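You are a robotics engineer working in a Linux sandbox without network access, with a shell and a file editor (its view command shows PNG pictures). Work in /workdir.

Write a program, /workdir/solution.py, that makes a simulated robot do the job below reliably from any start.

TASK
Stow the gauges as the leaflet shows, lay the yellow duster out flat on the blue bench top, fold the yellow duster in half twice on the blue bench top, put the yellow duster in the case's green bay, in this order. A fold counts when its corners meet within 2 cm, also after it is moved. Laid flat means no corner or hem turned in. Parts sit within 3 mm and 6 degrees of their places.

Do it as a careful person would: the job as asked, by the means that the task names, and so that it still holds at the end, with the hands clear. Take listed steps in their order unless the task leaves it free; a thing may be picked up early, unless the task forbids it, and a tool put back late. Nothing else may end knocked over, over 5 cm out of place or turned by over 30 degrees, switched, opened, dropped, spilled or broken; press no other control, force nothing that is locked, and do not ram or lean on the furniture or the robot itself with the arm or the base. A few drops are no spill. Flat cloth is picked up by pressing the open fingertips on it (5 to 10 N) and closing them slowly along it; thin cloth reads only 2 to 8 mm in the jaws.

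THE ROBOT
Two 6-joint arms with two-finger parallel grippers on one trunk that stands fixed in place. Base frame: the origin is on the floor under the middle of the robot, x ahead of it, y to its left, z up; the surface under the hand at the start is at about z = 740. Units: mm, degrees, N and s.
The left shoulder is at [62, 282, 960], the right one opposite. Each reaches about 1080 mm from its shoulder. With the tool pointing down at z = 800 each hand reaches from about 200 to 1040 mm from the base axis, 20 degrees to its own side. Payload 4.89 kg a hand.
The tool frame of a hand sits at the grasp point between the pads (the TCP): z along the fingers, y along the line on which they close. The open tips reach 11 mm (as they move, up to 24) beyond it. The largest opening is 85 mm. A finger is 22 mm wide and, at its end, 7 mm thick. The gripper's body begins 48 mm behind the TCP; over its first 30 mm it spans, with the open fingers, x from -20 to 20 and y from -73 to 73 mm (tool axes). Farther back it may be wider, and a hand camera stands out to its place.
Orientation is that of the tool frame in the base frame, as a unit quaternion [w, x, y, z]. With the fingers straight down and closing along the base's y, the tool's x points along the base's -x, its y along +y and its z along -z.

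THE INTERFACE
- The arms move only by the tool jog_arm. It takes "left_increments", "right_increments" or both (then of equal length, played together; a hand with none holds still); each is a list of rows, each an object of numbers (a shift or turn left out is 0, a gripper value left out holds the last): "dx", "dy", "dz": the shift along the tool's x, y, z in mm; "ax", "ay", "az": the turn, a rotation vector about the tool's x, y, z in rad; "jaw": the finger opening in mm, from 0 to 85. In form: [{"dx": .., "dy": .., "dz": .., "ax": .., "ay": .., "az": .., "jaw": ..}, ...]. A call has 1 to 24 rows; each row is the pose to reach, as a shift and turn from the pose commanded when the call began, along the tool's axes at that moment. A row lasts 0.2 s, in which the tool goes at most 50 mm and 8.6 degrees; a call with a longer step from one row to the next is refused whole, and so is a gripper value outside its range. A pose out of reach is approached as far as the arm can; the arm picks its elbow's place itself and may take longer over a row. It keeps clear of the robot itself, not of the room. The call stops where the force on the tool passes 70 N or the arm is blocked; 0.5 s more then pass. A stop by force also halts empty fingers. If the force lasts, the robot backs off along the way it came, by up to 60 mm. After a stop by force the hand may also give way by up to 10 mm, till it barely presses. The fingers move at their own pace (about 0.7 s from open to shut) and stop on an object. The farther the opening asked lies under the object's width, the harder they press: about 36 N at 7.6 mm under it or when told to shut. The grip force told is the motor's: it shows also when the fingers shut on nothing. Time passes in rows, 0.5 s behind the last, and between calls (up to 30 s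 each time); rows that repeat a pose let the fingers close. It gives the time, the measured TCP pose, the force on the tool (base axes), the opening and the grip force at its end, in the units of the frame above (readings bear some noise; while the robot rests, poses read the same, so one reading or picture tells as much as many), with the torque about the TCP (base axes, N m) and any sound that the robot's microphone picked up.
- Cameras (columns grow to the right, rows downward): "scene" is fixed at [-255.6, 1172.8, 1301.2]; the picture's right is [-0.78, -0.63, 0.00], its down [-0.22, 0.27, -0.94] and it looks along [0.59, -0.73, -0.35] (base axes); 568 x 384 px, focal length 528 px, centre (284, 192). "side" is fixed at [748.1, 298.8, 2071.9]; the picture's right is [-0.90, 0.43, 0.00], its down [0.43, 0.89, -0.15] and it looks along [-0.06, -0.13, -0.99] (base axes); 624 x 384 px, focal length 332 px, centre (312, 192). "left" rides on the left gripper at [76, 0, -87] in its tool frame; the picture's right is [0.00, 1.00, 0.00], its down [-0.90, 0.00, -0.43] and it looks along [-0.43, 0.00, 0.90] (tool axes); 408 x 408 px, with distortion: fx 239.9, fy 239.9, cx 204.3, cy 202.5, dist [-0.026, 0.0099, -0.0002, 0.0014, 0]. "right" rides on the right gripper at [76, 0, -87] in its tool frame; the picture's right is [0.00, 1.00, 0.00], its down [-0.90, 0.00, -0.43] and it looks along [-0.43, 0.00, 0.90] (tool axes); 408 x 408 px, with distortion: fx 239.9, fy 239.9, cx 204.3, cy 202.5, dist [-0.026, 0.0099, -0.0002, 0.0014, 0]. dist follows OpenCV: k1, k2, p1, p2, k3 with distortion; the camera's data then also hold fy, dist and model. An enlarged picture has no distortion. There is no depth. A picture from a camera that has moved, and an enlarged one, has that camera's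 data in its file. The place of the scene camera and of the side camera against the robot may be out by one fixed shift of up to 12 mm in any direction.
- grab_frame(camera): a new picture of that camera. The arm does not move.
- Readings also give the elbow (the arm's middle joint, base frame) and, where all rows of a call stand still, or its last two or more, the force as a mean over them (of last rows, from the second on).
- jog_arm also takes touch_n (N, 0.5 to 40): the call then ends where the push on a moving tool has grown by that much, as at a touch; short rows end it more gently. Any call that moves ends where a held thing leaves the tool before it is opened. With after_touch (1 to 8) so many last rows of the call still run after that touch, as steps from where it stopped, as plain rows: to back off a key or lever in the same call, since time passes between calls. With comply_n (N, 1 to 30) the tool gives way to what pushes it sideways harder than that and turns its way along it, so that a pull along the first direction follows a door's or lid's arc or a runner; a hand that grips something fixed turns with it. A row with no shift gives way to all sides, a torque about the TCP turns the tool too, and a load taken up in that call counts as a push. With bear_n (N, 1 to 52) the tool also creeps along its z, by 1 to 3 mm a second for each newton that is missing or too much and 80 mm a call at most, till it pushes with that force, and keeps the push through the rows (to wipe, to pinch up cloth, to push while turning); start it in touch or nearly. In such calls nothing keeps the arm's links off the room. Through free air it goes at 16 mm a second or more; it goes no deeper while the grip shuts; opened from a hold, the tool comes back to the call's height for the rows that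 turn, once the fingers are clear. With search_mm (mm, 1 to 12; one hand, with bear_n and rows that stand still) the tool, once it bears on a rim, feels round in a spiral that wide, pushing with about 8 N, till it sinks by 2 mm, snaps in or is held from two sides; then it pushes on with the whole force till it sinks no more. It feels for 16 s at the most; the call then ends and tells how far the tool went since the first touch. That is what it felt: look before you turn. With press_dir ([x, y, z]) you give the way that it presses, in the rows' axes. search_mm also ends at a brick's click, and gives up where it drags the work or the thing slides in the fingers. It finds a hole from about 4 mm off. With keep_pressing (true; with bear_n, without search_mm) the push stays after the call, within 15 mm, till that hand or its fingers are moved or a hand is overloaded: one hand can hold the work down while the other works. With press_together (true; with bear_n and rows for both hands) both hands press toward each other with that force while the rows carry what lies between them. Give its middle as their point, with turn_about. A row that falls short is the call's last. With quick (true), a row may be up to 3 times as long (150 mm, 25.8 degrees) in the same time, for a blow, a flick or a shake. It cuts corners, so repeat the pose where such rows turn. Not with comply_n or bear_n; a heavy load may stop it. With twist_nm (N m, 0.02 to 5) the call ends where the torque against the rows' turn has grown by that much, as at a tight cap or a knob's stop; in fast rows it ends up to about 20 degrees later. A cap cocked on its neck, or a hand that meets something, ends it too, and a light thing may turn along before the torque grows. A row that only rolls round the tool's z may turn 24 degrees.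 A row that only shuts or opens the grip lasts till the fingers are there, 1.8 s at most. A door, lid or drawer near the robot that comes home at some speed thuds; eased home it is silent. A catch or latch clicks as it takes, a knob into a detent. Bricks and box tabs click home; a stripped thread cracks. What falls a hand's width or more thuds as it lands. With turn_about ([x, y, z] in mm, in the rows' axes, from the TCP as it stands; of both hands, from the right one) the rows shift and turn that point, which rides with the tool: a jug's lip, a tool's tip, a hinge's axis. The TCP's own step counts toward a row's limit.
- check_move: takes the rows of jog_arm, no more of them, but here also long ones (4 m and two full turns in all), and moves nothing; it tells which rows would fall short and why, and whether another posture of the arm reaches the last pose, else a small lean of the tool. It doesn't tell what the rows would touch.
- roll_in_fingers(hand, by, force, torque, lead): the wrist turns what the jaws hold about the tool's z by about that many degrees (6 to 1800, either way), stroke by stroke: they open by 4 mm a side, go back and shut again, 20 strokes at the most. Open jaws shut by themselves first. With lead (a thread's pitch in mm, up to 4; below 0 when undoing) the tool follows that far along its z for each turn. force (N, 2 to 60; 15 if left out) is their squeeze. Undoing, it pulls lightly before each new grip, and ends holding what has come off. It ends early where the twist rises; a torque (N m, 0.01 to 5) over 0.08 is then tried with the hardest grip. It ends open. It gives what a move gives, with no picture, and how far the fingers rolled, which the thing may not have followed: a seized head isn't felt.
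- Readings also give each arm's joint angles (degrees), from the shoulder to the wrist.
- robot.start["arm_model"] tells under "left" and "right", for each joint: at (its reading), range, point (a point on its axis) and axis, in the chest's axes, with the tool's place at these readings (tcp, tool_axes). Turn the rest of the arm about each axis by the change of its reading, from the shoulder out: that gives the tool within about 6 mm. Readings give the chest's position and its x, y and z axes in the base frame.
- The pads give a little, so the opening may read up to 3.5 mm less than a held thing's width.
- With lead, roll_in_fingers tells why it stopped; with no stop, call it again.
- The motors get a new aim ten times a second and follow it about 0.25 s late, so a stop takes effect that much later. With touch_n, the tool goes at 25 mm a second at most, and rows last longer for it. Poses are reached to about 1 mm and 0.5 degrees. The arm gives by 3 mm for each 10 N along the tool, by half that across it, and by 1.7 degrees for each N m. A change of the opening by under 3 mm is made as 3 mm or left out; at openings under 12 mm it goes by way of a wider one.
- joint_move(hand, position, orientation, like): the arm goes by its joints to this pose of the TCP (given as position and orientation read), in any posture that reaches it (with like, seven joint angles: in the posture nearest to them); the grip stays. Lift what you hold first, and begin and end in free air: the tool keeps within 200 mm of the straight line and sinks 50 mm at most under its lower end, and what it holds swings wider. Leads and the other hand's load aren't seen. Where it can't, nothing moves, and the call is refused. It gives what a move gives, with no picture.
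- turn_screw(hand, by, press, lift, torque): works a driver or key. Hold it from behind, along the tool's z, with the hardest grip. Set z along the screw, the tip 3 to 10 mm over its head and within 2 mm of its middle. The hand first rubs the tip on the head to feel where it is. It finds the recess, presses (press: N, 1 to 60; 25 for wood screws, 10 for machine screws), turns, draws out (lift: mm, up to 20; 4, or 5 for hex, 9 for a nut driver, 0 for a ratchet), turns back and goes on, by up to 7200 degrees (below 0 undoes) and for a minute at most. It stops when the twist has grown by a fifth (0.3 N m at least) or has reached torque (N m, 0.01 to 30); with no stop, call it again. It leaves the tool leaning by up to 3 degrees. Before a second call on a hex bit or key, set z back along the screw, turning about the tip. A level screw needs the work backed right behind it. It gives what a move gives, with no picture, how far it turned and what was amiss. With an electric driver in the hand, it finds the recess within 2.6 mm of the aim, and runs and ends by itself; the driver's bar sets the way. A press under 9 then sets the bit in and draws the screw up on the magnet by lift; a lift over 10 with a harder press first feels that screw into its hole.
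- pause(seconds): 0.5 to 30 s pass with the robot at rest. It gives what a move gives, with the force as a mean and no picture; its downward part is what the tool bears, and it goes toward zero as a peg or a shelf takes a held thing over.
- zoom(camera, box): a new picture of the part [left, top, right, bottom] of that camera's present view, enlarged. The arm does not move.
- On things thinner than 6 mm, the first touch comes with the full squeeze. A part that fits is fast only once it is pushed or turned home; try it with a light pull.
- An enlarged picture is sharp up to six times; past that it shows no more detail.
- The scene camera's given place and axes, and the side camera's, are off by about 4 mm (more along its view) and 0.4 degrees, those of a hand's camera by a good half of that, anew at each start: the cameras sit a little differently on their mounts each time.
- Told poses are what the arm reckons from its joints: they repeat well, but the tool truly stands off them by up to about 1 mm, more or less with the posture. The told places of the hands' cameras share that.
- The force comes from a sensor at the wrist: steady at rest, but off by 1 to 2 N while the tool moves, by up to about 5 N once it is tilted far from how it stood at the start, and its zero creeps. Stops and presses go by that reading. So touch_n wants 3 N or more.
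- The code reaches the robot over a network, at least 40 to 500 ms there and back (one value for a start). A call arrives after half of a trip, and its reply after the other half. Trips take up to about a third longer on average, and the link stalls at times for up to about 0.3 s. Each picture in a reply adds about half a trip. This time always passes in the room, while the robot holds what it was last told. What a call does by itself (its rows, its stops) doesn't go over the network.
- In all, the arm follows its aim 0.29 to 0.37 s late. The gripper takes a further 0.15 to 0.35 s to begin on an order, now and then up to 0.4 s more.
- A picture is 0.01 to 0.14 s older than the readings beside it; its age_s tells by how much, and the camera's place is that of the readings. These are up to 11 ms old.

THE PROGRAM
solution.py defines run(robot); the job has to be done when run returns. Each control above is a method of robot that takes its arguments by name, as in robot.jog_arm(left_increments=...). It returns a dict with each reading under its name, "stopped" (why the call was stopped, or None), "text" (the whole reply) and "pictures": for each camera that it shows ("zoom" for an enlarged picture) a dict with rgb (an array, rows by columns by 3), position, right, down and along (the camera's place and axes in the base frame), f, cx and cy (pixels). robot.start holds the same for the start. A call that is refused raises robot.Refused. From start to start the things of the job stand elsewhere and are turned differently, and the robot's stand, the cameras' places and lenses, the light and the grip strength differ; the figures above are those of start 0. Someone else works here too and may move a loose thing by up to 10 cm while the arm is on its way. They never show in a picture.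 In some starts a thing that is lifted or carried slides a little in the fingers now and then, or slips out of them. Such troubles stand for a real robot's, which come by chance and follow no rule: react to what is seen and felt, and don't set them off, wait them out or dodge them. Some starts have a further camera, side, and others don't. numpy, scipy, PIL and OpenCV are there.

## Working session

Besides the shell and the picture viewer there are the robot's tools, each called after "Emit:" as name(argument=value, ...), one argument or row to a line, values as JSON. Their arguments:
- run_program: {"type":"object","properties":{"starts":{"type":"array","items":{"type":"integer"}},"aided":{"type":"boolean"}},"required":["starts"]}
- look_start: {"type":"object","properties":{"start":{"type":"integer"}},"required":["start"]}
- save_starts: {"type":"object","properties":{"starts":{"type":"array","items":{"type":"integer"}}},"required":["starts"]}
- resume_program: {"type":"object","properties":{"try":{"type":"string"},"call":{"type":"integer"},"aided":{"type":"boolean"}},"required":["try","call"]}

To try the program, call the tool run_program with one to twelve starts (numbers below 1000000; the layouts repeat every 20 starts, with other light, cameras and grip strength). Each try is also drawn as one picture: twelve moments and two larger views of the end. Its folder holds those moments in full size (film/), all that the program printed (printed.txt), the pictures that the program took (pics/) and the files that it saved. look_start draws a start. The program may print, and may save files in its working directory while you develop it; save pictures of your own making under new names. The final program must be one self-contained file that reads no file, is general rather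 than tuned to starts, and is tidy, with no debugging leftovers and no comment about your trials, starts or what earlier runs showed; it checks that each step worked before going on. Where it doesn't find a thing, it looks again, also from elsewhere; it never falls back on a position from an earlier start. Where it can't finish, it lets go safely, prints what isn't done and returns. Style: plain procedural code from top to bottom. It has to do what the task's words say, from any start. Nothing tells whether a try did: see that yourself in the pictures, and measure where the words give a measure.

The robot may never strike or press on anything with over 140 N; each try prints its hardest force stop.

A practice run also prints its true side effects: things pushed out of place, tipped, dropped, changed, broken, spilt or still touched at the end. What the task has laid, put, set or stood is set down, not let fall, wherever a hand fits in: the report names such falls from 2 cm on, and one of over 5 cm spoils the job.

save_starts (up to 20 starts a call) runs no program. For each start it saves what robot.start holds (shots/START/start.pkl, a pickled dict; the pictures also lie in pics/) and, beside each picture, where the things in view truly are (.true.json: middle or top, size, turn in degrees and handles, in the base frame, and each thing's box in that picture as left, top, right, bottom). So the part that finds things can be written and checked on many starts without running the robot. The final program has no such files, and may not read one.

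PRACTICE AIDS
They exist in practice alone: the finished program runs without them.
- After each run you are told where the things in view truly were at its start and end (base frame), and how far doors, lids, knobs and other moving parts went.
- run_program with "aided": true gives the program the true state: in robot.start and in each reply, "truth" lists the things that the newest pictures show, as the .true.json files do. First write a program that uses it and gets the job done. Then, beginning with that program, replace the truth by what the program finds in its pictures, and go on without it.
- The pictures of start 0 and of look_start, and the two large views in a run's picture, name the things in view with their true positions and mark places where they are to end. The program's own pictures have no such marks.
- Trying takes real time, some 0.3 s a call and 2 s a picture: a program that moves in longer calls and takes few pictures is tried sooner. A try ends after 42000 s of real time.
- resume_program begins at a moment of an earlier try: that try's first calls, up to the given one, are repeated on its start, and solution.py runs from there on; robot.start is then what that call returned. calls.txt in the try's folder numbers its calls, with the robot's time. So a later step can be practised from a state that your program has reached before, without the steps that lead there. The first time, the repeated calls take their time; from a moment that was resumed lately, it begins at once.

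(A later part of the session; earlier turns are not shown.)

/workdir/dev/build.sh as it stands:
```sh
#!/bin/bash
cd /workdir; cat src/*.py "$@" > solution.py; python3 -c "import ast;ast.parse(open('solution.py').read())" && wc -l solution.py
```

```bash
cd /workdir && cat src/50_gauges.py
```

```text
# ---------------------------------------------------------------- stowing the gauges

CARRY = 68.0


def unhidden(rig, picture, model, pose, below_tcp):
    """The part of the case's outline that shows in the picture in front of the right hand and what it holds."""
    frame, origin = axes(rig, "right"), position(rig, "right")
    outline = placed(model, pose)[:, :3]
    eye, points = frame.T @ (picture["position"] - origin), (outline - origin) @ frame
    crossing = eye + (points - eye) * (below_tcp - eye[2]) / (points[:, 2:] - eye[2])
    pixels = project(picture, outline)
    return model[(crossing[:, 0] > 26) & (pixels.min(1) > 6) & (pixels.max(1) < picture["rgb"].shape[0] - 7)]


def fit_case(rig, picture, span, least, below_tcp=0.0):
    """The case's pose in the picture, looked for within span of where it was; None if less than least fits."""
    shown = unhidden(rig, picture, case_outline(rig.filled), rig.case, below_tcp)
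    if len(shown) < 50:
        return None
    _, pose = search(picture, edge_field(picture, 1.3), lambda pose: placed(shown, pose), rig.case, span, 1.0,
                     rig.case[2] + np.arange(-0.4, 0.41, 0.1) * span)
    pose, share = refine([picture], lambda pose: [(picture, placed(shown, pose))], pose)
    if share < 0.8 and least > 0.5: show("case", picture, placed(shown, pose))  # DEBUG
    note("case", pose, share, len(shown))
    return pose if share > least else None


def calibrate(rig):
    """Finds how the right camera truly sits on its hand, from three views of the empty deck."""
    pictures, outlines, pixels = [], [], []
    for yaw, offset, height in ((-70.0, (95.0, 30.0), 190.0), (0.0, (125.0, 0.0), 150.0), (70.0, (95.0, -30.0), 190.0)):
        go_to(rig, "right", at_height(on_case(rig, offset), BENCH + height), downward(yaw), 85.0)
        picture = take_closeup(rig, "right", at_height(on_case(rig, (95.0, 0.0)), BENCH + DECK), 125.0)
        pose = fit_case(rig, picture, 12.0, 0.3)
        if pose is None:
            return False
        pictures.append(picture)
        outlines.append(unhidden(rig, picture, case_outline(), pose, 0.0))
        pixels.append(project(picture, placed(outlines[-1], pose)[:, :3]))

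    def views_of(values):
        return [(corrected(picture, values[3:]), placed(outline, values[:3]))
                for picture, outline in zip(pictures, outlines)]

    def misses(values):
        return np.concatenate([(project(picture, outline[:, :3]) - seen).ravel() for (picture, outline), seen
                               in zip(views_of(values), pixels)] + [values[3:] * [2, 2, 2, 20, 20, 20]])

    values = least_squares(misses, np.r_[pose, np.zeros(6)]).x
    values, share = refine(pictures, views_of, values, (3.5, 2.5, 1.5), np.array([0, 0, 0, 0.2, 0.2, 0.2, 6, 6, 6]))
    note("calibration", values, share)
    if share < 0.75:
        return False
    rig.case, rig.camera_fix["right"] = values[:3], values[3:]
    return True


def find_everything(rig):
    for _ in range(4):
        shift = (0.0, 45.0, -45.0)[rig.surveys % 3]
        rig.surveys += 1
        if survey(rig, shift) and (rig.camera_fix["right"].any() or calibrate(rig)):
            note("survey", rig.front, rig.case, rig.leaflet, len(rig.loose))
            return
    raise Stuck("the case and its leaflet were not found")


def relocate_case(rig):
    """Makes sure that the case still stands where it was."""
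    go_to(rig, "right", at_height(on_case(rig, (110.0, 0.0)), BENCH + 190.0), downward(), 85.0)
    picture = take_closeup(rig, "right", at_height(on_case(rig, (95.0, 0.0)), BENCH + DECK), 135.0)
    pose = fit_case(rig, picture, 8.0, 0.5)
    if pose is None:
        find_everything(rig)
    else:
        rig.case = pose


def plan_grip(rig, spot):
    """The roomiest way to take a standing gauge; the right hand, upright, where it can."""
    kind = GAUGES[spot.name]
    if kind.shape == "vee":
        ways = [(wrap(spot.yaw + turn, 180.0), width) for turn, width in ((0.0, 28.0), (90.0, 36.0))]
    else:
        ways = [(turn, kind.grip) for turn in np.arange(-90.0, 91.0, 15.0)]
    grips = []
    for hand in HANDS:
        for pitch in (0.0, -12.0, -24.0):
            for yaw, width in ways:
                turn = downward(yaw, pitch)
                tips = BENCH + kind.tips + 11.0 * np.sin(np.radians(-pitch))
                place = at_height(spot.xy, tips) - turn[:, 2] * tip_reach(width)
                room = room_round(rig, place + hand_hull(width + 10.0) @ turn.T, spot)
                direct = hand == "right" and pitch == 0.0
                merit = 3 * min(room, 4.0) + min(room, 12.0) + 14 * direct + pitch / 8 - abs(yaw) / 45 - 3 * (width > kind.grip)
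                if stretch(hand, place + CARRY * UP, turn) < 0.965 and room > -3.0:
                    grips.append(SimpleNamespace(name=spot.name, hand=hand, place=place, turn=turn, width=width,
                                                 direct=direct, pitch=pitch, yaw=yaw, merit=merit))
    return max(grips, key=lambda grip: grip.merit, default=None)


def hover_over(rig, xy):
    """Brings a hand's camera as nearly over this point as it goes; gives that hand."""
    options = [(length((back, side)) + 90.0 * (hand == "left"), hand, at_height(xy + (-back, side), BENCH + 140.0))
               for hand in HANDS for back in np.arange(0.0, 301.0, 15.0) for side in (0.0, -30.0, 30.0)]
    for _, hand, place in sorted(options, key=lambda option: option[0]):
        if stretch(hand, place, downward()) < 0.965 and leaflet_gaps(rig, place + hand_hull(85.0) @ downward().T).min() > 18:
            go_to(rig, hand, place, downward(), 85.0)
            return hand
    return None


def forget(rig, spot):
    rig.loose = [known for known in rig.loose if known is not spot]


def inspect(rig, spot):
    """Looks closely at a loose thing and at what stands round it; tells whether it is a standing gauge."""
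    hand = hover_over(rig, spot.xy)
    for radius in (75.0, 150.0) if hand else ():
        picture = take_closeup(rig, hand, at_height(spot.xy, BENCH + 20), radius)
        seen = spot_gauges(rig, picture, make_grid(spot.xy - radius, spot.xy + radius, 1.0))
        rest = [known for known in rig.loose if known is not spot]
        fresh = [new for new in seen if all(length(new.xy - known.xy) > 20 for known in rest)]
        fresh.sort(key=lambda new: length(new.xy - spot.xy))
        rig.loose += fresh[1:]
        if not fresh:
            continue
        moved = length(fresh[0].xy - spot.xy) > 25
        spot.xy, spot.red = fresh[0].xy, fresh[0].red
        if moved or radius > 75.0:
            hand = hover_over(rig, spot.xy) or hand
            picture = take_closeup(rig, hand, at_height(spot.xy, BENCH + 20), 75.0)
        found = identify(picture, spot)
        if found:
            spot.name, spot.xy, spot.yaw = found[0], found[1][:2], found[1][2]
        return bool(found)
    note("nothing at", spot.xy)
    forget(rig, spot)
    return False


def in_grip(rig, held):
    return abs(opening(rig, held.hand) - held.width + 0.5) < 2.5


def see_held(rig, held, play):
    """Measures how the gauge sits in the fingers, and tells whether it shows there.

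    One that seems to have moved across them by more than play has slid along them."""
    kind, hand = GAUGES[held.name], held.hand
    origin, frame = position(rig, hand), axes(rig, hand)
    picture = take_closeup(rig, hand, origin + frame @ (held.foot + held.lie[:, 2] * (kind.height - 8.0)), 42.0)
    model = gauge_outline(held.name, bearing(held.lie.T @ (CAMERA_AT - held.foot)))
    model = np.hstack([model[:, :3] @ held.lie.T + held.foot, model[:, 3:] @ held.lie.T])
    model = model[(np.abs(model[:, 1]) < held.width / 2 - 1.2) | (model[:, 0] > 16)]
    field = edge_field(picture, 2.0)

    def shifted(shift):
        return np.hstack([(model[:, :3] + shift) @ frame.T + origin, model[:, 3:] @ frame.T])

    def fitted(forward, down, stiffness):
        shifts = np.stack(np.meshgrid(forward, np.arange(-3.0, 3.1, 0.5), down), -1).reshape(-1, 3)
        start = shifts[match(picture, field, shifted(np.zeros(3)), shifts @ frame.T).argmax()]
        return refine([picture], lambda shift: [(picture, shifted(shift))], start, (6.0, 4.0, 2.5), np.array(stiffness))[0]

    shift = fitted(np.arange(-8.0, 8.1, 0.4), 0.0, (0.02, 0.02, 50.0))
    if abs(shift[0]) > play:
        note("  rigid", shift)
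        shift = fitted(0.0, np.arange(-12.0, 14.1, 0.5), (50.0, 0.02, 0.02))
        show("held", picture, shifted(shift))
    score = match(picture, field, shifted(shift))[0]
    note("held", held.name, "w", opening(rig, hand), shift, score)
    held.foot = held.foot + shift
    return score > 0.45


def take_gauge(rig, spot):
    """Grips the standing gauge and lifts it; gives what is held, or None."""
    held = plan_grip(rig, spot)
    if held is None:
        return None
    note("grip", spot.name, held.hand, held.yaw, held.pitch, held.width, held.merit)
    hand = held.hand
    above = at_height(held.place, BENCH + 54.0 + tip_reach(held.width))
    go_to(rig, hand, above, held.turn, held.width + 10.0)
    if not move(rig, hand, held.place, held.turn, step=5.0, touch_n=4.0):
        set_jaws(rig, [hand], held.width - 9.0)
        origin, frame = position(rig, hand), axes(rig, hand)
        held.foot = frame.T @ (at_height(spot.xy, BENCH) - origin) * [1, 0, 1]
        held.lie = frame.T @ spin(UP, held.yaw + 90.0 * (held.width > GAUGES[held.name].grip))
        if in_grip(rig, held) and see_held(rig, held, 99.0):
            forget(rig, spot)
            move(rig, hand, origin + CARRY * UP, held.turn, step=25.0)
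            note("lifted", position(rig, hand) - origin, opening(rig, hand), rig.reading["stopped"]) if rig.reading["stopped"] else 0  # DEBUG
            return held
    note("GRIP FAILED", opening(rig, hand), position(rig, hand) - held.place, rig.reading["stopped"])
    set_jaws(rig, [hand], held.width + 10.0)
    move(rig, hand, above, held.turn)
    return None


def pose_for(held, foot, wanted=None):
    """The tool's pose that stands the held gauge upright on this point; a vee block lies along the wanted bearing."""
    yaw = bearing((downward(0.0, held.pitch) @ held.lie)[:, 0])
    if wanted is not None and GAUGES[held.name].shape == "vee":
        yaw += wrap(wanted - yaw, 180.0)
    turn = spin(UP, yaw) @ held.lie.T
    return foot - turn @ held.foot, turn


def let_go(rig, held):
    set_jaws(rig, [held.hand], held.width + 7.0)
    move(rig, held.hand, at_height(position(rig, held.hand), BENCH + 100.0), step=25.0)


def free_place(rig, near, hands):
    """A bare place on the bench, near the given one, that the hands reach with ease."""
    grid = rig.grid
    gap = distance_to(grid, ~rig.bench | rig.duster_area | polygon_mask(grid, case_corners(rig))
                      | polygon_mask(grid, leaflet_corners(rig, 0.0)[:, :2]))
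    for spot in rig.loose:
        gap = np.minimum(gap, np.linalg.norm(grid.xy - spot.xy, axis=2) - 24.0)
    beyond = np.max([np.linalg.norm(grid.xy - ARM_BASE[hand], axis=2) for hand in hands], axis=0) - 850.0
    merit = np.minimum(gap, 70.0) - np.maximum(beyond, 0.0) - 0.03 * np.linalg.norm(grid.xy - near, axis=2)
    return grid.xy.reshape(-1, 2)[merit.argmax()]


def set_down(rig, held):
    """Stands the held gauge on a free place that the right hand reaches; notes where it is if it fell on the way."""
    hand = held.hand
    if in_grip(rig, held):
        place, turn = pose_for(held, at_height(free_place(rig, position(rig, hand)[:2], {hand, "right"}), BENCH))
        if not travel(rig, hand, place + CARRY * UP, turn, step=35.0) and not move(rig, hand, place + 20.0 * UP, turn):
            move(rig, hand, place - 10.0 * UP, turn, step=2.5, touch_n=4.0)
    note("set down" if in_grip(rig, held) else "LOST", held.name, position(rig, hand), opening(rig, hand), rig.reading["stopped"])
    if not in_grip(rig, held): snap("lost", position(rig, hand), 130)  # DEBUG
    rig.loose.append(new_spot(position(rig, hand) + axes(rig, hand) @ held.foot, GAUGES[held.name].shape == "plug"))
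    rig.loose[-1].name = held.name
    let_go(rig, held)


def sight_seat(rig, held, seat):
    """Holds the gauge over the deck and measures both; tells whether it did."""
    for span in (4.0, 12.0):
        lookout = seat if held.width == GAUGES["vee block"].grip else (max(seat[0], 125.0), seat[1])
        place, turn = pose_for(held, at_height(on_case(rig, lookout), BENCH + CARRY), rig.case[2] + 90.0)
        if travel(rig, "right", place, turn, step=35.0) or not in_grip(rig, held) or not see_held(rig, held, 1.4):
            return False
        picture = take_closeup(rig, "right", at_height(place + 60.0 * turn[:, 0], BENCH + DECK), 95.0)
        pose = fit_case(rig, picture, span, 0.7, held.foot[2])
        if pose is not None:
            rig.case = pose
            return True
        if span < 12.0:
            find_everything(rig)
    return False


def insert(rig, held):
    """Carries the held gauge to its seat and puts it in; tells whether it is home."""
    kind = GAUGES[held.name]
    seat = next(seat for seat in kind.seats if seat not in rig.filled)
    for _ in range(2):
        if not in_grip(rig, held) or not sight_seat(rig, held, seat):
            break
        home, turn = pose_for(held, at_height(on_case(rig, seat), BENCH + kind.foot), rig.case[2] + 90.0)
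        entry = home + 16.0 * UP
        if follow(rig, {"right": [(at_height(home, position(rig, "right")[2]), turn, None), (entry, turn, None)]}, 20.0):
            note("ENTRY", rig.reading["stopped"], position(rig, "right") - entry)
            continue
        settle(rig, "right", entry, turn)
        move(rig, "right", home - 3.0 * UP, turn, step=1.6, touch_n=11.0)
        note("push", position(rig, "right") - home, rig.reading["right_ft_force"], rig.reading["stopped"] and "stop")
        if position(rig, "right")[2] < home[2] + 2.5 and in_grip(rig, held):
            let_go(rig, held)
            rig.filled.append(seat)
            return True
        move(rig, "right", position(rig, "right") + 8.0 * UP, step=4.0)
    return False


def check_seats(rig):
    """Looks at the deck, and strikes the seats that show no gauge off the list of the filled ones."""
    go_to(rig, "right", at_height(on_case(rig, (140.0, 0.0)), BENCH + 165.0), downward(), 85.0)
    picture = take_closeup(rig, "right", at_height(on_case(rig, (100.0, 0.0)), BENCH + DECK), 115.0)
    field = edge_field(picture, 1.3)
    outlines = []  # DEBUG
    for name, kind in GAUGES.items():
        for seat in kind.seats:

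            def outline_of(pose):
                outline = standing_outline(picture, name, pose, kind.foot)
                return outline[outline[:, 2] > BENCH + DECK + 1.0]

            score, pose = search(picture, field, outline_of, on_case(rig, seat), 3.0, 0.5, [rig.case[2] + 90.0])
            note("seat", name, score, pose[:2] - on_case(rig, seat))
            outlines.append(outline_of(pose))  # DEBUG
            if score < 0.55 and seat in rig.filled:
                rig.filled.remove(seat)
    show("seats", picture, np.vstack(outlines))


def unstowed(rig, shapes):
    return [name for name, kind in GAUGES.items()
            if kind.shape in shapes and any(seat not in rig.filled for seat in kind.seats)]


def stow_step(rig, shapes):
    """Stows the gauges of one of the leaflet's steps."""
    surveys = rig.surveys
    for _ in range(40):
        wanted = unstowed(rig, shapes)
        if not wanted or rig.surveys > surveys + 4:
            break
        likely = [spot for spot in rig.loose if spot.misses < 2
                  and (spot.name in wanted if spot.name else spot.red == ("plug" in shapes))]
        if not likely:
            find_everything(rig)
            continue
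        spot = min(likely, key=lambda spot: (spot.misses, spot.name is None, spot.xy[1] * (1 if "ring" in shapes else -1)))
        if not inspect(rig, spot):
            spot.misses += 1
        elif spot.name in wanted:
            held = take_gauge(rig, spot)
            if held is None:
                spot.misses += 1
            elif not (held.direct and insert(rig, held)):
                set_down(rig, held)


def stow_gauges(rig):
    for _ in range(2):
        for shapes in LEAFLET_STEPS:
            stow_step(rig, shapes)
        check_seats(rig)
        missing = [name for shapes in LEAFLET_STEPS for name in unstowed(rig, shapes)]
        if not missing:
            return
    raise Stuck("not stowed: " + ", ".join(missing))
```

```bash
cd /workdir && cat src/60_outline.py src/70_spread.py
```

```text
# ---------------------------------------------------------------- the duster's outline

SIDE = 285.0


def left_of(direction):
    return np.array([-direction[1], direction[0]])


def trace(grid, mask):
    """The mask's outline, anticlockwise, with a point every millimetre."""
    contours, _ = cv2.findContours(mask.astype(np.uint8), cv2.RETR_EXTERNAL, cv2.CHAIN_APPROX_NONE)
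    columns, rows = max(contours, key=len)[:, 0].T
    points = ndimage.gaussian_filter1d(grid.xy[rows, columns], 1.2, axis=0, mode="wrap")
    if cv2.contourArea(points.astype(np.float32), True) < 0:
        points = points[::-1]
    points = np.vstack([points, points[:1]])
    way = np.r_[0.0, np.cumsum(np.linalg.norm(np.diff(points, axis=0), axis=1))]
    return np.stack([np.interp(np.arange(0.0, way[-1] - 0.5), way, points[:, k]) for k in (0, 1)], -1)


def stretch_of(outline, first, last):
    return outline[np.arange(first, last + 1) % len(outline)]


def bends(outline, reach):
    """By how many degrees the outline turns left at each of its points."""
    ahead, behind = np.roll(outline, -reach, 0) - outline, outline - np.roll(outline, reach, 0)
    return wrap(np.degrees(np.arctan2(ahead[:, 1], ahead[:, 0]) - np.arctan2(behind[:, 1], behind[:, 0])))


def straight_line(points):
    """A point on the line through the points, its direction, and how far the points stray from it."""
    middle = points.mean(0)
    direction = np.linalg.svd(points - middle, full_matrices=False)[2][0]
    direction = direction * np.sign(direction @ (points[-1] - points[0]))
    return middle, direction, float(np.abs((points - middle) @ left_of(direction)).max())


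def free_corners(outline):
    """The sharp right angles between straight hems, in their order along the outline."""
    bend = bends(outline, 10)
    corners = []
    for index in np.flatnonzero((bend > 55) & (bend == ndimage.maximum_filter1d(bend, 31, mode="wrap"))):
        before, incoming, stray_in = straight_line(stretch_of(outline, index - 45, index - 5))
        after, outgoing, stray_out = straight_line(stretch_of(outline, index + 5, index + 45))
        if abs(wrap(bearing(outgoing) - bearing(incoming)) - 90) < 20 and max(stray_in, stray_out) < 3.0:
            xy = before + incoming * ((after - before) @ left_of(outgoing)) / (incoming @ left_of(outgoing))
            if length(xy - outline[index]) < 5.0:
                corners.append(SimpleNamespace(xy=xy, incoming=incoming, outgoing=outgoing))
    return corners


def read_duster(rig, picture, near, z):
    """The duster as the picture shows it from above, if it lies at the height z, or None."""
    grid = make_grid(np.asarray(near) - 330.0, np.asarray(near) + 330.0, 1.0)
    image, seen = from_above(picture, grid, z)
    blueness, greenness = tints(image)
    core = largest(ndimage.binary_opening(is_yellow(image) & seen & (grid.xy[..., 0] > rig.front - 15), iterations=2))
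    pale = seen & (blueness < -0.2) & (greenness - blueness > 0.2) & (greenness > -0.3) & (distance_to(grid, core) < 25)
    mask = ndimage.binary_fill_holes(largest(ndimage.binary_opening(pale)))
    if core.sum() < 3000:
        return None
    outline = trace(grid, mask)
    centre, sides, angle = fit_rectangle(outline)
    if sides[0] < sides[1]:
        sides, angle = sides[::-1], angle + 90.0
    return SimpleNamespace(picture=picture, grid=grid, mask=mask, outline=outline, corners=free_corners(outline),
                           share=mask.sum() / SIDE ** 2, middle=grid.xy[mask].mean(0),
                           centre=centre, sides=sides, angle=wrap(angle, 180.0),
                           whole=not (ndimage.binary_dilation(mask, iterations=4) & ~ndimage.binary_erosion(seen)).any())


def lies_flat(duster):
    corners = np.array([corner.xy for corner in duster.corners])
    return len(corners) == 4 and duster.share > 0.96 \
        and np.linalg.norm(corners - np.roll(corners, 1, 0), axis=1).min() > SIDE - 12


def lies_folded(duster, long, short):
    """Whether the outline is a full rectangle of these shares of the duster's side, as when the corners meet."""
    excess = duster.sides - SIDE * np.array([long, short])
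    return bool(np.all((excess > -14.0) & (excess < 17.0))) and duster.share > 0.93 * long * short \
        and duster.share * SIDE ** 2 > 0.87 * duster.sides.prod()


def slack_hem(duster):
    """The two neighbouring free corners that lie nearest together, if they are too near; else None."""
    pairs = [(first, second) for first, second in zip(duster.corners, duster.corners[1:] + duster.corners[:1])
             if 150.0 < length(second.xy - first.xy) < SIDE - 10.0
             and min(first.outgoing @ unit(second.xy - first.xy), second.incoming @ unit(second.xy - first.xy)) > 0.75]
    return min(pairs, key=lambda pair: length(pair[1].xy - pair[0].xy) + 0.6 * abs(pair[1].xy[0] - pair[0].xy[0]) ** 2
               / length(pair[1].xy - pair[0].xy) * 0.15, default=None)


def ragged_side(duster, combed):
    """The bearing of the side with the most cloth turned in; combed tells that the near side was just done."""
    clean = sum((unit(corner.xy - duster.middle) for corner in duster.corners), np.zeros(2))

    def need(way):
        extent = np.ptp(duster.outline @ heading(way))
        return (SIDE - extent) / 25.0 - 3.0 * clean @ heading(way) - 100.0 * (combed and abs(wrap(way - 180)) < 45)

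    return max((duster.angle + 90.0 * k for k in range(4)), key=need)


# ---------------------------------------------------------------- spreading the duster

WRIST_RANGE = {"left": (-160.0, 130.0), "right": (-105.0, 168.0)}


def tips_at(xy, z, turn, jaw):
    """The waypoint that has the middle between the fingertips at this place."""
    return at_height(xy, z) - turn[:, 2] * tip_reach(jaw), turn, jaw


def lead(rig, routes, step=35.0):
    """Like follow, for a way that has to be free."""
    if max(stretch(hand, place, turn) for hand, route in routes.items() for place, turn, _ in route) > 0.985:
        raise Stuck("a place is out of reach")
    insist(follow(rig, routes, step))


def beside_case(rig, gap):
    """The y that lies this far to the left of the case."""
    return case_corners(rig)[:, 1].max() + gap


def hand_for(places, z):
    """The right hand if it reaches all these places with ease, else the one that reaches them better."""
    needs = {hand: max(stretch(hand, at_height(xy, z), downward()) for xy in places) for hand in HANDS}
    return "right" if needs["right"] < 0.92 else min(needs, key=needs.get)


def watch(rig, xy, radius):
    """A picture from above of what lies within radius of the point; the right hand takes it where it reaches."""
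    height, turn = 2.3 * radius, downward()
    for hand, aside in (("right", 0.0), ("right", -0.25), ("left", 0.0)):
        place = at_height(xy + height * np.array([-0.177, aside]), BENCH + height) - turn @ CAMERA_AT
        if stretch(hand, place, turn) < 0.95 and (hand == "left" or place[1] < 230):
            break
    while stretch(hand, place, turn) > 0.95:
        place[:2] -= 10.0 * unit(place[:2] - ARM_BASE[hand])
    go_to(rig, hand, place, turn, 85.0)
    return take_closeup(rig, hand, at_height(xy, BENCH), 1.25 * radius)


def find_duster(rig, radius=215.0, z=BENCH + 3.0):
    """Looks for the duster where it was last, then all along the bench."""
    for xy in [rig.duster_at] + [np.array([rig.front + 200.0, y]) for y in (300.0, 0.0, 550.0, -300.0)]:
        for attempt in range(3):
            picture = watch(rig, xy, radius)
            duster = read_duster(rig, picture, xy, z)
            if duster is None:
                break
            show_duster(picture, duster)
            if duster.whole or attempt == 2:
                rig.duster_at = duster.middle
                return duster
            xy, radius = duster.centre, min(radius + 40.0, 235.0)
        radius = 215.0
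    raise Stuck("the duster was not found")


def touch_down(rig, hand, xy, turn, jaw):
    """Sets the open fingertips on whatever lies at this place."""
    go_to(rig, hand, *tips_at(xy, BENCH + 85.0, turn, jaw))
    if not follow(rig, {hand: [tips_at(xy, BENCH + 38.0, turn, jaw)]}, 20.0):
        follow(rig, {hand: [tips_at(xy, BENCH - 5.0, turn, jaw)]}, 5.0, touch_n=4.0)


def glide(rig, xy, legs, jaw=85.0):
    """Slides the duster under two fingertips pressed on it at xy; each leg is (place, turn since the start).

    The fingertips end side by side along the bench's edge, as nearly as the wrist allows."""
    hand = hand_for([xy] + [place for place, _ in legs], BENCH + 110.0)
    low, high = WRIST_RANGE[hand]
    total = legs[-1][1]
    yaw = min(np.arange(max(low, low - total), min(high, high - total), 1.0),
              key=lambda yaw: abs(wrap(yaw + total, 180.0)) + abs(yaw + total) / 20)
    touch_down(rig, hand, xy, downward(yaw), jaw)
    turned = 0.0
    for place, angle in legs:
        turn, here = downward(yaw + angle), position(rig, hand)
        target = np.array([max(place[0], rig.front + 22.0 + abs(turn[0, 1]) * jaw / 2), place[1], here[2]])
        route = [((here + target) / 2, downward(yaw + (turned + angle) / 2), None)] + [(target, turn, None)] * 2
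        stopped = follow(rig, {hand: route}, 18.0, bear_n=4.0)
        if stopped: note("GLIDE", hand, position(rig, hand) - target, rig.reading[hand + "_ft_force"], stopped)  # DEBUG
        turned = angle
    lift(rig, [hand], BENCH + 110.0)


def press_point(duster, wanted, margin):
    """The place nearest to the wanted one that lies margin inside the duster's outline, or as far as any does."""
    depth = distance_to(duster.grid, ~duster.mask)
    inner = duster.grid.xy[depth >= min(margin, depth.max() - 2.0)]
    return inner[np.linalg.norm(inner - wanted, axis=1).argmin()]


def comb(rig, duster, way):
    """Turns that side of the duster to the bench's front edge, lets it hang over, and draws it back."""
    note("comb", way)
    xy = press_point(duster, duster.centre - 40.0 * heading(way), 60.0)
    angle = wrap(180.0 - way)
    y = beside_case(rig, 225.0)
    glide(rig, xy, [(np.array([rig.front + x, y]), angle) for x in (190.0, 0.0, 238.0)])
    rig.duster_at = np.array([rig.front + 190.0, y])


def pull_taut(rig, first, second):
    """Presses on two neighbouring corners, one with each hand, and draws them apart till their hem is straight."""
    along = unit(second.xy - first.xy)
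    middle = (first.xy + second.xy) / 2
    middle[1] = max(middle[1], beside_case(rig, SIDE / 2 + 15.0))
    jaw, routes = 30.0, {}
    for corner, hem, sign in ((first, first.outgoing, 1.0), (second, second.incoming, -1.0)):
        hand = "right" if sign * along[1] > 0 else "left"
        ends = ((corner.xy, hem), (middle - sign * (SIDE / 2 + 3.0) * along, along))
        routes[hand] = [(xy + 19.0 * sign * way + 32.0 * left_of(way), downward(bearing(sign * way), -6.0)) for xy, way in ends]
    note("pull", first.xy, second.xy)
    lift(rig, HANDS, 940.0)
    lead(rig, {hand: [tips_at(xy, z, turn, jaw) for z in (900.0, BENCH + 25.0)] for hand, ((xy, turn), _) in routes.items()})
    lead(rig, {hand: [tips_at(xy, BENCH + 5.0, turn, jaw)] for hand, ((xy, turn), _) in routes.items()}, 5.0)
    jog(rig, {hand: [(position(rig, hand), axes(rig, hand), None)] * 4 for hand in HANDS}, bear_n=5.0)
    follow(rig, {hand: [(at_height(tips_at(xy, 0.0, turn, jaw)[0], position(rig, hand)[2]), turn, None)] * 2
                 for hand, (_, (xy, turn)) in routes.items()}, 7.0, bear_n=5.0)
    note("pulled", *[rig.reading[hand + "_ft_force"] for hand in HANDS], rig.reading["stopped"])
    lift(rig, HANDS, BENCH + 110.0)


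def pinch(rig, hands, span):
    """Presses the open fingertips on the cloth and closes them slowly along it."""
    turns = {hand: axes(rig, hand) for hand in hands}
    for jaws in ([span] * 6, np.r_[np.arange(span, 0.0, -4.0), 0.0, 0.0, 0.0]):
        jog(rig, {hand: [(position(rig, hand), turns[hand], jaw) for jaw in jaws] for hand in hands}, bear_n=8.0)


def shake_out(rig, duster):
    """Pinches the duster's upper layer near its rim, lets it hang open, and draws it back over the bench's edge."""
    note("shake out")
    rim = duster.outline[np.linalg.norm(duster.outline - duster.middle, axis=1).argmax()]
    xy = press_point(duster, rim, 32.0)
    y = beside_case(rig, 225.0)
    hand = hand_for([xy, (rig.front + 300.0, y)], BENCH + 330.0)
    turn = downward(wrap(bearing(rim - duster.middle), 180.0))
    touch_down(rig, hand, xy, turn, 44.0)
    pinch(rig, [hand], 44.0)
    follow(rig, {hand: [tips_at(xy, BENCH + 330.0, turn, 0.0)] + [
        tips_at((rig.front + x, y), BENCH + z, downward(), 0.0)
        for x, z in ((-45, 330), (-45, 130), (40, 45), (290, 22), (300, 14))]}, 22.0)
    set_jaws(rig, [hand], 50.0)
    lift(rig, [hand], BENCH + 140.0)
    rig.duster_at = np.array([rig.front + 170.0, y])


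def spread(rig):
    """Combs and pulls the duster out till it lies flat on the bench; gives it as it then lies."""
    combed, pulled_at = False, 0.0
    for count in range(30):
        duster = find_duster(rig)
        if lies_flat(duster) and duster.outline[:, 0].min() > rig.front + 2.0:
            return duster
        pair = slack_hem(duster) if count and abs(duster.share - pulled_at) > 0.015 else None
        if pair is None:
            comb(rig, duster, ragged_side(duster, combed))
            combed = True
            continue
        askew = wrap(bearing(pair[1].xy - pair[0].xy) - 90.0, 180.0)
        home = np.array([rig.front + 180.0, beside_case(rig, 195.0)])
        if abs(askew) > 35.0 or length(duster.centre - home) > 70.0 or duster.outline[:, 0].min() < rig.front + 5.0:
            note("square up", askew)
            glide(rig, press_point(duster, duster.centre, 60.0), [(home + [0.0, 20.0], -askew)])
            rig.duster_at, combed = home, False
        else:
            pull_taut(rig, *pair)
            pulled_at = duster.share
    raise Stuck("the duster would not lie flat")
```

```bash
cd /workdir && cat src/80_fold.py src/90_main.py dev/dbg.py; cat dev/mkres.py dev/c1.py
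```

```text
# ---------------------------------------------------------------- folding the duster and putting it away
# A hold gives each hand its place to the left of the hold's middle and its axes; the jaws close along x.
# Positive tilt leans the wrists toward +x; yaw turns the whole hold about the vertical.

OVERHANG = 21.0
GRIP_GAP = 3.0
GRIP_TILT = -34.0


def two_hands(half):
    lean = 8.0 if half < 70 else 0.0
    return {"left": (half, downward(-90.0, -lean)), "right": (-half, downward(90.0, -lean))}


def station(hold, xy, z, tilt=0.0, jaw=0.0, yaw=0.0, apart=0.0):
    return {hand: tips_at(xy + np.sign(offset) * max(abs(offset), apart) * heading(yaw + 90.0), z,
                          spin(UP, yaw) @ spin([0, 1, 0], tilt) @ turn, jaw)
            for hand, (offset, turn) in hold.items()}


def by_hand(stations):
    return {hand: [each[hand] for each in stations] for hand in stations[0]}


def holding(rig, hold):
    note("holding", *[opening(rig, hand) for hand in hold])
    return all(opening(rig, hand) > 1.2 for hand in hold)


def put_down(rig, hands):
    """Lowers the hands, with whatever they hold, onto what lies beneath, lets go there and lifts them."""
    nearest = min(position(rig, hand)[0] for hand in hands)
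    shift = np.array([max(rig.front + 150.0 - nearest, 0.0), 0.0, 0.0])
    follow(rig, {hand: [(at_height(position(rig, hand) + shift, max(position(rig, hand)[2], BENCH + 60.0)),
                         axes(rig, hand), None)] for hand in hands}, 20.0)
    follow(rig, {hand: [(at_height(position(rig, hand), BENCH + 30.0), axes(rig, hand), None)] for hand in hands},
           5.0, touch_n=5.0)
    set_jaws(rig, hands, max(opening(rig, hand) for hand in hands) + 30.0)
    lift(rig, hands, 940.0)


def carry(rig, hold, stations, step):
    """Carries the cloth through the stations; puts it down if a hand has lost it, and tells whether it got there."""
    if not follow(rig, by_hand(stations), step) and holding(rig, hold):
        return True
    note("CARRY FAILED", rig.reading["stopped"], *[(position(rig, hand), opening(rig, hand)) for hand in hold])
    snap("carry", position(rig, "right"), 250)
    put_down(rig, list(hold))
    return False


def release(rig, hold, xy, z, tilt, yaw=0.0, sweep=42.0):
    """Opens the jaws and draws them off the way they lean, so that the upper finger strokes the end down."""
    away = np.sign(tilt) * heading(yaw)
    rise = np.sin(np.radians(abs(tilt))) / 2
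    jog(rig, by_hand([station(hold, xy, z + jaw * rise, tilt, jaw, yaw) for jaw in (8, 14, 20, 26, 32, 32, 32, 32)]))
    lead(rig, by_hand([station(hold, xy + sweep * away, z + 32.0 * rise + 30.0 - sweep / 2, tilt * (1 - sweep / 120), 32.0, yaw),
                       station(hold, xy + (sweep + 10.0) * away, z + 80.0, tilt / 4, 32.0, yaw)]), 10.0)
    lead(rig, by_hand([station(hold, xy, 940.0, 0.0, 32.0, yaw, apart=140.0)]))


def fold_in_half(rig, duster):
    """Pinches up the flat duster's middle line, so that both halves hang, and lays them down together."""
    yaw, centre = wrap(duster.angle, 90.0), duster.centre
    width = np.ptp(duster.outline @ heading(yaw + 90.0))
    hold, span = two_hands(width / 2 - 16.0), 52.0
    lift(rig, HANDS, 960.0)
    lead(rig, by_hand([station(hold, centre, z, 0.0, span, yaw) for z in (920.0, 760.0)]))
    lead(rig, by_hand([station(hold, centre, BENCH + 6.0, 0.0, span, yaw)]), 5.0)
    pinch(rig, HANDS, span)
    crease = np.array([rig.front + 150.0, beside_case(rig, width / 2 + 32.0)])
    while stretch("right", *station(hold, crease + [8.0, 0.0], 790.0, 40.0)["right"][:2]) > 0.975:
        crease[0] -= 3.0
    edge = np.array([rig.front, crease[1]])
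    if carry(rig, hold, [station(hold, centre, BENCH + 22.0, yaw=yaw)] * 3, 10.0) and carry(
            rig, hold, [station(hold, centre, 925.0, yaw=yaw)] + [
                station(hold, edge + [x, 0.0], z, tilt) for x, z, tilt in ((-55, 925, 10), (-55, 845, 20), (0, 830, 35), (60, 800, 40))
            ] + [station(hold, crease - [35.0, 0.0], 772.0, 40.0), station(hold, crease, 756.0, 40.0)], 16.0):
        release(rig, hold, crease, 756.0, 40.0)
        rig.duster_at = crease - [55.0, 0.0]


def measure_front(rig, duster):
    """Finds the bench's front edge to either side of the duster."""
    grid = make_grid((rig.front - 15.0, duster.centre[1] - 160.0), (rig.front + 15.0, duster.centre[1] + 160.0), 0.5)
    image, seen = from_above(duster.picture, grid, BENCH)
    bare = (seen & (read_grid(duster.grid, distance_to(duster.grid, duster.mask), grid.xy) > 10)).all(0)
    if bare.sum() > 40:
        blue = np.median(image[:, bare, 2].astype(float) - image[:, bare, 0], axis=1)
        rig.front = float(grid.xy[ndimage.gaussian_filter1d(blue, 2.0, order=1).argmax(), 0, 0])
    note("front", rig.front, bare.sum())


def clamp_end(rig, hold, y):
    """Takes the end that juts over the bench's edge by its two faces; tells whether all the hands have it."""
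    edge = np.array([rig.front - GRIP_GAP, y])

    def closing(jaw):
        return station(hold, edge, BENCH + 7.0 - min(jaw, 55.0) / 2 * np.sin(np.radians(-GRIP_TILT)), GRIP_TILT, jaw)

    lift(rig, hold, 960.0)
    if "left" not in hold:
        park(rig, "left")
    lead(rig, by_hand([station(hold, edge + [x, 0.0], z, tilt, 85.0, apart=apart) for x, z, tilt, apart in
                       ((70, 950, 0, 140), (45, 880, -15, 0), (-6, 800, GRIP_TILT, 0), (-6, 745, GRIP_TILT, 0))]))
    lead(rig, by_hand([closing(85.0)]), 6.0)
    jog(rig, by_hand([closing(jaw) for jaw in np.r_[np.arange(85.0, 0.0, -6.0), np.zeros(6)]]))
    note("clamped", *[rig.reading[hand + "_ft_force"] for hand in hold])
    lead(rig, by_hand([station(hold, edge + [5.0, 0.0], BENCH + 25.0, GRIP_TILT)] * 3), 8.0)
    if holding(rig, hold):
        return True
    release(rig, hold, edge + [5.0, 0.0], BENCH + 20.0, GRIP_TILT, sweep=10.0)
    return False


def take_end(rig, duster, shape, forward, hold, aside):
    """Turns the folded duster's side at the bearing forward to +x, slides its near end over the bench's edge,
    and takes it there, aside from its middle. Gives the duster as it lay, or None if it is not of that shape."""
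    y = max(beside_case(rig, 98.0), -20.0)
    for attempt in range(8):
        if not lies_folded(duster, *shape):
            break
        way = wrap(duster.angle, 90.0) + (0.0 if attempt else forward)
        jut = rig.front - np.percentile(duster.outline[:, 0], 6.0)
        note("jut", jut, way, duster.centre[1] - y)
        if attempt and abs(way) < 2.5 and abs(jut - OVERHANG) < 3.5 and abs(duster.centre[1] - y) < 8:
            if clamp_end(rig, hold, duster.centre[1] + aside):
                return duster
        else:
            half = -np.percentile((duster.outline - duster.centre) @ heading(way), 6.0)
            rig.duster_at = np.array([rig.front - OVERHANG + half, y])
            clear = np.array([rig.front + 170.0, y + 85.0])
            legs = [(clear, 0.0), (clear, -way)] if abs(way) > 10 else []
            glide(rig, duster.centre, legs + [(rig.duster_at, -way)])
        duster = find_duster(rig, 90.0 + 80.0 * shape[0])
        measure_front(rig, duster)
    return None


def fold_again(rig):
    """Carries the once folded duster's one end over to the other; tells whether it did."""
    hold = two_hands(48.0)
    strip = take_end(rig, find_duster(rig, 170.0), (1.0, 0.5), 90.0, hold, 0.0)
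    if strip is None:
        return False
    y = strip.centre[1]
    near, far = np.percentile(strip.outline[:, 0], [6.0, 94.0])
    start = np.array([rig.front - GRIP_GAP, y])
    end = np.array([far - (start[0] - near) - 6.0, y + (far - near) / 2 * np.sin(np.radians(wrap(strip.angle, 180.0)))])
    way = ((0.08, 790, -30), (0.27, 825, -18), (0.5, 840, 0), (0.73, 820, 13), (0.92, 780, 23), (1.0, 756, 25))
    if not carry(rig, hold, [station(hold, start + share * (end - start), z, tilt) for share, z, tilt in way], 12.0):
        return False
    release(rig, hold, end, 756.0, 25.0)
    rig.duster_at = np.array([far - 72.0, y])
    return True


def lay_in_bay(rig):
    """Takes the twice folded duster beside its four corners, and draws it over the case's wall into the bay.

    Tells whether it then lies there, still folded."""
    hold, aside = {"right": (0.0, downward(-90.0))}, 24.0
    packet = find_duster(rig, 130.0)
    relocate_case(rig)
    packet = take_end(rig, packet, (0.5, 0.5), 180.0, hold, -aside)
    if packet is None:
        return False
    yaw = rig.case[2] + 90.0
    edge = np.array([rig.front, packet.centre[1] - aside])
    end = on_case(rig, BAY_MIDDLE + [aside - 5.0, -42.0])
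    rise = [station(hold, edge + [x, 0.0], z, tilt) for x, z, tilt in ((10, 800, -34), (60, 895, -30))]
    way = [station(hold, end + offset * heading(yaw), z, tilt, yaw=yaw) for offset, z, tilt in
           ((205, 895, -30), (190, 870, -32), (135, 848, -38), (75, 824, -42), (26, 796, -42), (0, 768, -40))]
    if not (carry(rig, hold, rise + way[:1], 16.0) and carry(rig, hold, way[1:], 11.0)):
        return False
    release(rig, hold, end, 768.0, -40.0, yaw, sweep=16.0)
    rig.duster_at = on_case(rig, BAY_MIDDLE)
    packet = find_duster(rig, 130.0, BENCH + BAY_FLOOR + 7.0)
    off_middle = np.abs((packet.outline - on_case(rig, BAY_MIDDLE)) @ spin(UP, rig.case[2])[:2, :2]).max()
    note("in bay", off_middle)
    return lies_folded(packet, 0.5, 0.5) and off_middle < BAY_HALF + 6.0


def put_duster_away(rig):
    rig.duster_at = rig.grid.xy[rig.duster_area if rig.duster_area.any() else rig.bench].mean(0)
    for attempt in range(4):
        if attempt:
            duster = find_duster(rig)
            if duster.share < 0.8:
                shake_out(rig, duster)
        fold_in_half(rig, spread(rig))
        if fold_again(rig) and lay_in_bay(rig):
            return
    raise Stuck("the duster does not lie neatly folded in the bay")


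# ---------------------------------------------------------------- the job

def stand_clear(rig):
    """Sets down what the hands still hold, and takes them out of the way."""
    rig.reading = rig.robot.pause(seconds=0.5)
    busy = [hand for hand in HANDS if gripping(rig, hand)]
    if busy:
        put_down(rig, busy)
    for hand in HANDS:
        park(rig, hand)


def run(robot):
    rig = SimpleNamespace(robot=robot, reading=robot.start, camera_fix={hand: np.zeros(6) for hand in HANDS},
                          grid=make_grid((200.0, -800.0), (1300.0, 800.0), 2.5), surveys=0, filled=[], loose=[],
                          front=0.0, leaflet=np.array([2000.0, 0.0, 0.0]))
    rig.lenses = {hand: robot.grab_frame(camera=hand)["pictures"][hand] for hand in HANDS}
    debug_start(rig)
    steps = [(find_everything, "find the case"), (stow_gauges, "stow the gauges"),
             (put_duster_away, "spread and fold the duster and put it in the bay")]
    try:
        while steps:
            steps[0][0](rig)
            steps.pop(0)
    except (Stuck, robot.Refused) as trouble:
        print(f"Not done: {'; '.join(what for _, what in steps)} ({trouble}).")
    stand_clear(rig)
    if not steps:
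        print("Done: the gauges are stowed, and the duster lies folded in the bay.")
np.set_printoptions(precision=2,suppress=True,linewidth=200)
_rig=[None]
def _f(a):
    if isinstance(a,(float,np.floating)): return round(float(a),2)
    if isinstance(a,tuple): return ' '.join(str(_f(b)) for b in a)
    if isinstance(a,str) and a.startswith('stopped in'): return a[:75]
    return a
_n=[0]; _truth=[None]
class _Count:
    def __init__(s,r): s.r=r
    def __getattr__(s,k):
        v=getattr(s.r,k)
        if k in('start','Refused'): return v
        def f(**kw):
            _n[0]+=1
            r=v(**kw)
            _truth[0]=duster_truth(r) or _truth[0]
            return r
        return f
_log=open("log.txt","w",buffering=1)
def note(*a):
    print('[%d %.0fs]'%(_n[0],_rig[0].reading['time_s']),*[_f(x) for x in a],file=_log)
def make_rig(robot):
    rig=SimpleNamespace(robot=_Count(robot),reading=robot.start,camera_fix={h:np.zeros(6) for h in HANDS},filled=[],loose=[],surveys=0,grid=make_grid((200.,-800.),(1300.,800.),2.5))
    _rig[0]=rig
    P=robot.start.get("pictures") or {}
    rig.lenses={h:(P[h] if h in P else rig.robot.grab_frame(camera=h)["pictures"][h]) for h in HANDS}
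    rig.scene=P["scene"] if "scene" in P else rig.robot.grab_frame(camera="scene")["pictures"]["scene"]
    if "left_position" not in rig.reading: rig.reading=rig.robot.pause(seconds=0.5)
    return rig
def show(tag,p,*outs):
    im=cv2.resize(p['rgb'],None,fx=1.5,fy=1.5,interpolation=cv2.INTER_CUBIC)
    for o,c in zip(outs,((0,255,0),(255,255,0),(255,0,255))):
        for u,v in project(p,np.asarray(o)[:,:3]): cv2.circle(im,(int((u+.5)*1.5),int((v+.5)*1.5)),1,c,-1)
    cv2.imwrite('d%03d_%s.jpg'%(_n[0],tag),im[...,::-1])

def duster_truth(reply):
    for t in reply.get('truth') or []:
        if 'duster' in t['name']: return t
def snap(tag,centre,radius=300):
    rig=_rig[0]; p=rig.scene; c=np.asarray(centre,float)
    u,v=project(p,c); h=p['f']*radius/((c-p['position'])@p['along'])
    H,W=p['rgb'].shape[:2]; hw=int(min(h*1.3,W/2)); hh=int(min(h*.88,H/2))
    u=int(np.clip(u,hw,W-hw)); v=int(np.clip(v,hh,H-hh))
    r=rig.robot.zoom(camera='scene',box=[u-hw,v-hh,u+hw,v+hh])
    cv2.imwrite('d%03d_%s.jpg'%(_n[0],tag),r['pictures']['zoom']['rgb'][...,::-1])
    t=duster_truth(r)
    if t: note('TRUTH',tag,{k:v for k,v in t.items() if k not in('name','box','corners')})
    return t
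def handsnap(tag,hand,radius=45):
    rig=_rig[0]
    p=take_closeup(rig,hand,position(rig,hand)+axes(rig,hand)[:,2]*20,radius)
    cv2.imwrite('d%03d_%s.jpg'%(_n[0],tag),p['rgb'][...,::-1])
def show_duster(p,d):
    half=max(d.sides[0]*0.72,110); res=half/200
    g=make_grid(d.centre-half,d.centre+half,res); im=from_above(p,g,BENCH+3)[0].copy()
    def px(q): return tuple(int(round(v)) for v in cell_of(g,q[:2])[::-1])
    for q in d.outline[::5]: cv2.circle(im,px(q),0,(255,0,255),-1)
    for c in d.corners: cv2.circle(im,px(c.xy),6,(255,0,0),2)
    cv2.imwrite('d%03d_top.jpg'%_n[0],im[::-1,::-1,::-1])
    note('duster',d.centre.round(1),d.sides.round(),d.angle,'share',d.share,'whole' if d.whole else 'CUT',len(d.corners),'FLAT' if lies_flat(d) else '',_truth[0] and (_truth[0]['lies_open'],str(np.array(_truth[0]['own_corners']).astype(int).tolist()).replace(' ','')))
def resume_rig(robot,front,case,fix,at):
    rig=make_rig(robot); rig.front=front; rig.case=np.array(case,float); rig.camera_fix['right']=np.array(fix,float); rig.duster_at=np.array(at,float)
    return rig
def debug_start(rig):
    _rig[0]=rig; rig.scene=rig.robot.start["pictures"]["scene"]; rig.robot=_Count(rig.robot); _n[0]=2
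import sys,re
L=open(f'runs/{sys.argv[1]}/log.txt').read().split('\n')
def nums(l): return [float(x) for x in re.findall(r'-?\d+\.?\d*',l.split(']',1)[1])]
cal=nums([l for l in L if 'calibration' in l][-1]); sv=nums([l for l in L if ' survey' in l][0])
cs=nums([l for l in L if '] case' in l][-1])
open('dev/res.py','w').write(f'''def resumed(robot,at=(0,0),filled=None):
    rig=make_rig(robot); rig.front={sv[0]}; rig.case=np.array({cs[:3]}); rig.leaflet=np.array({sv[4:7]}); rig.camera_fix['right']=np.array({cal[3:9]}); rig.duster_at=np.array(at,float)
    rig.filled=[s for k in GAUGES.values() for s in k.seats] if filled is None else filled
    return rig
''')
print(open('dev/res.py').read())
def run(robot):
    rig=resumed(robot,(505,98))
    spread(rig)
```

```bash
cd /workdir && dev/build.sh dev/dbg.py && cp -r src dev/src_054
```

```text
1652 solution.py
```

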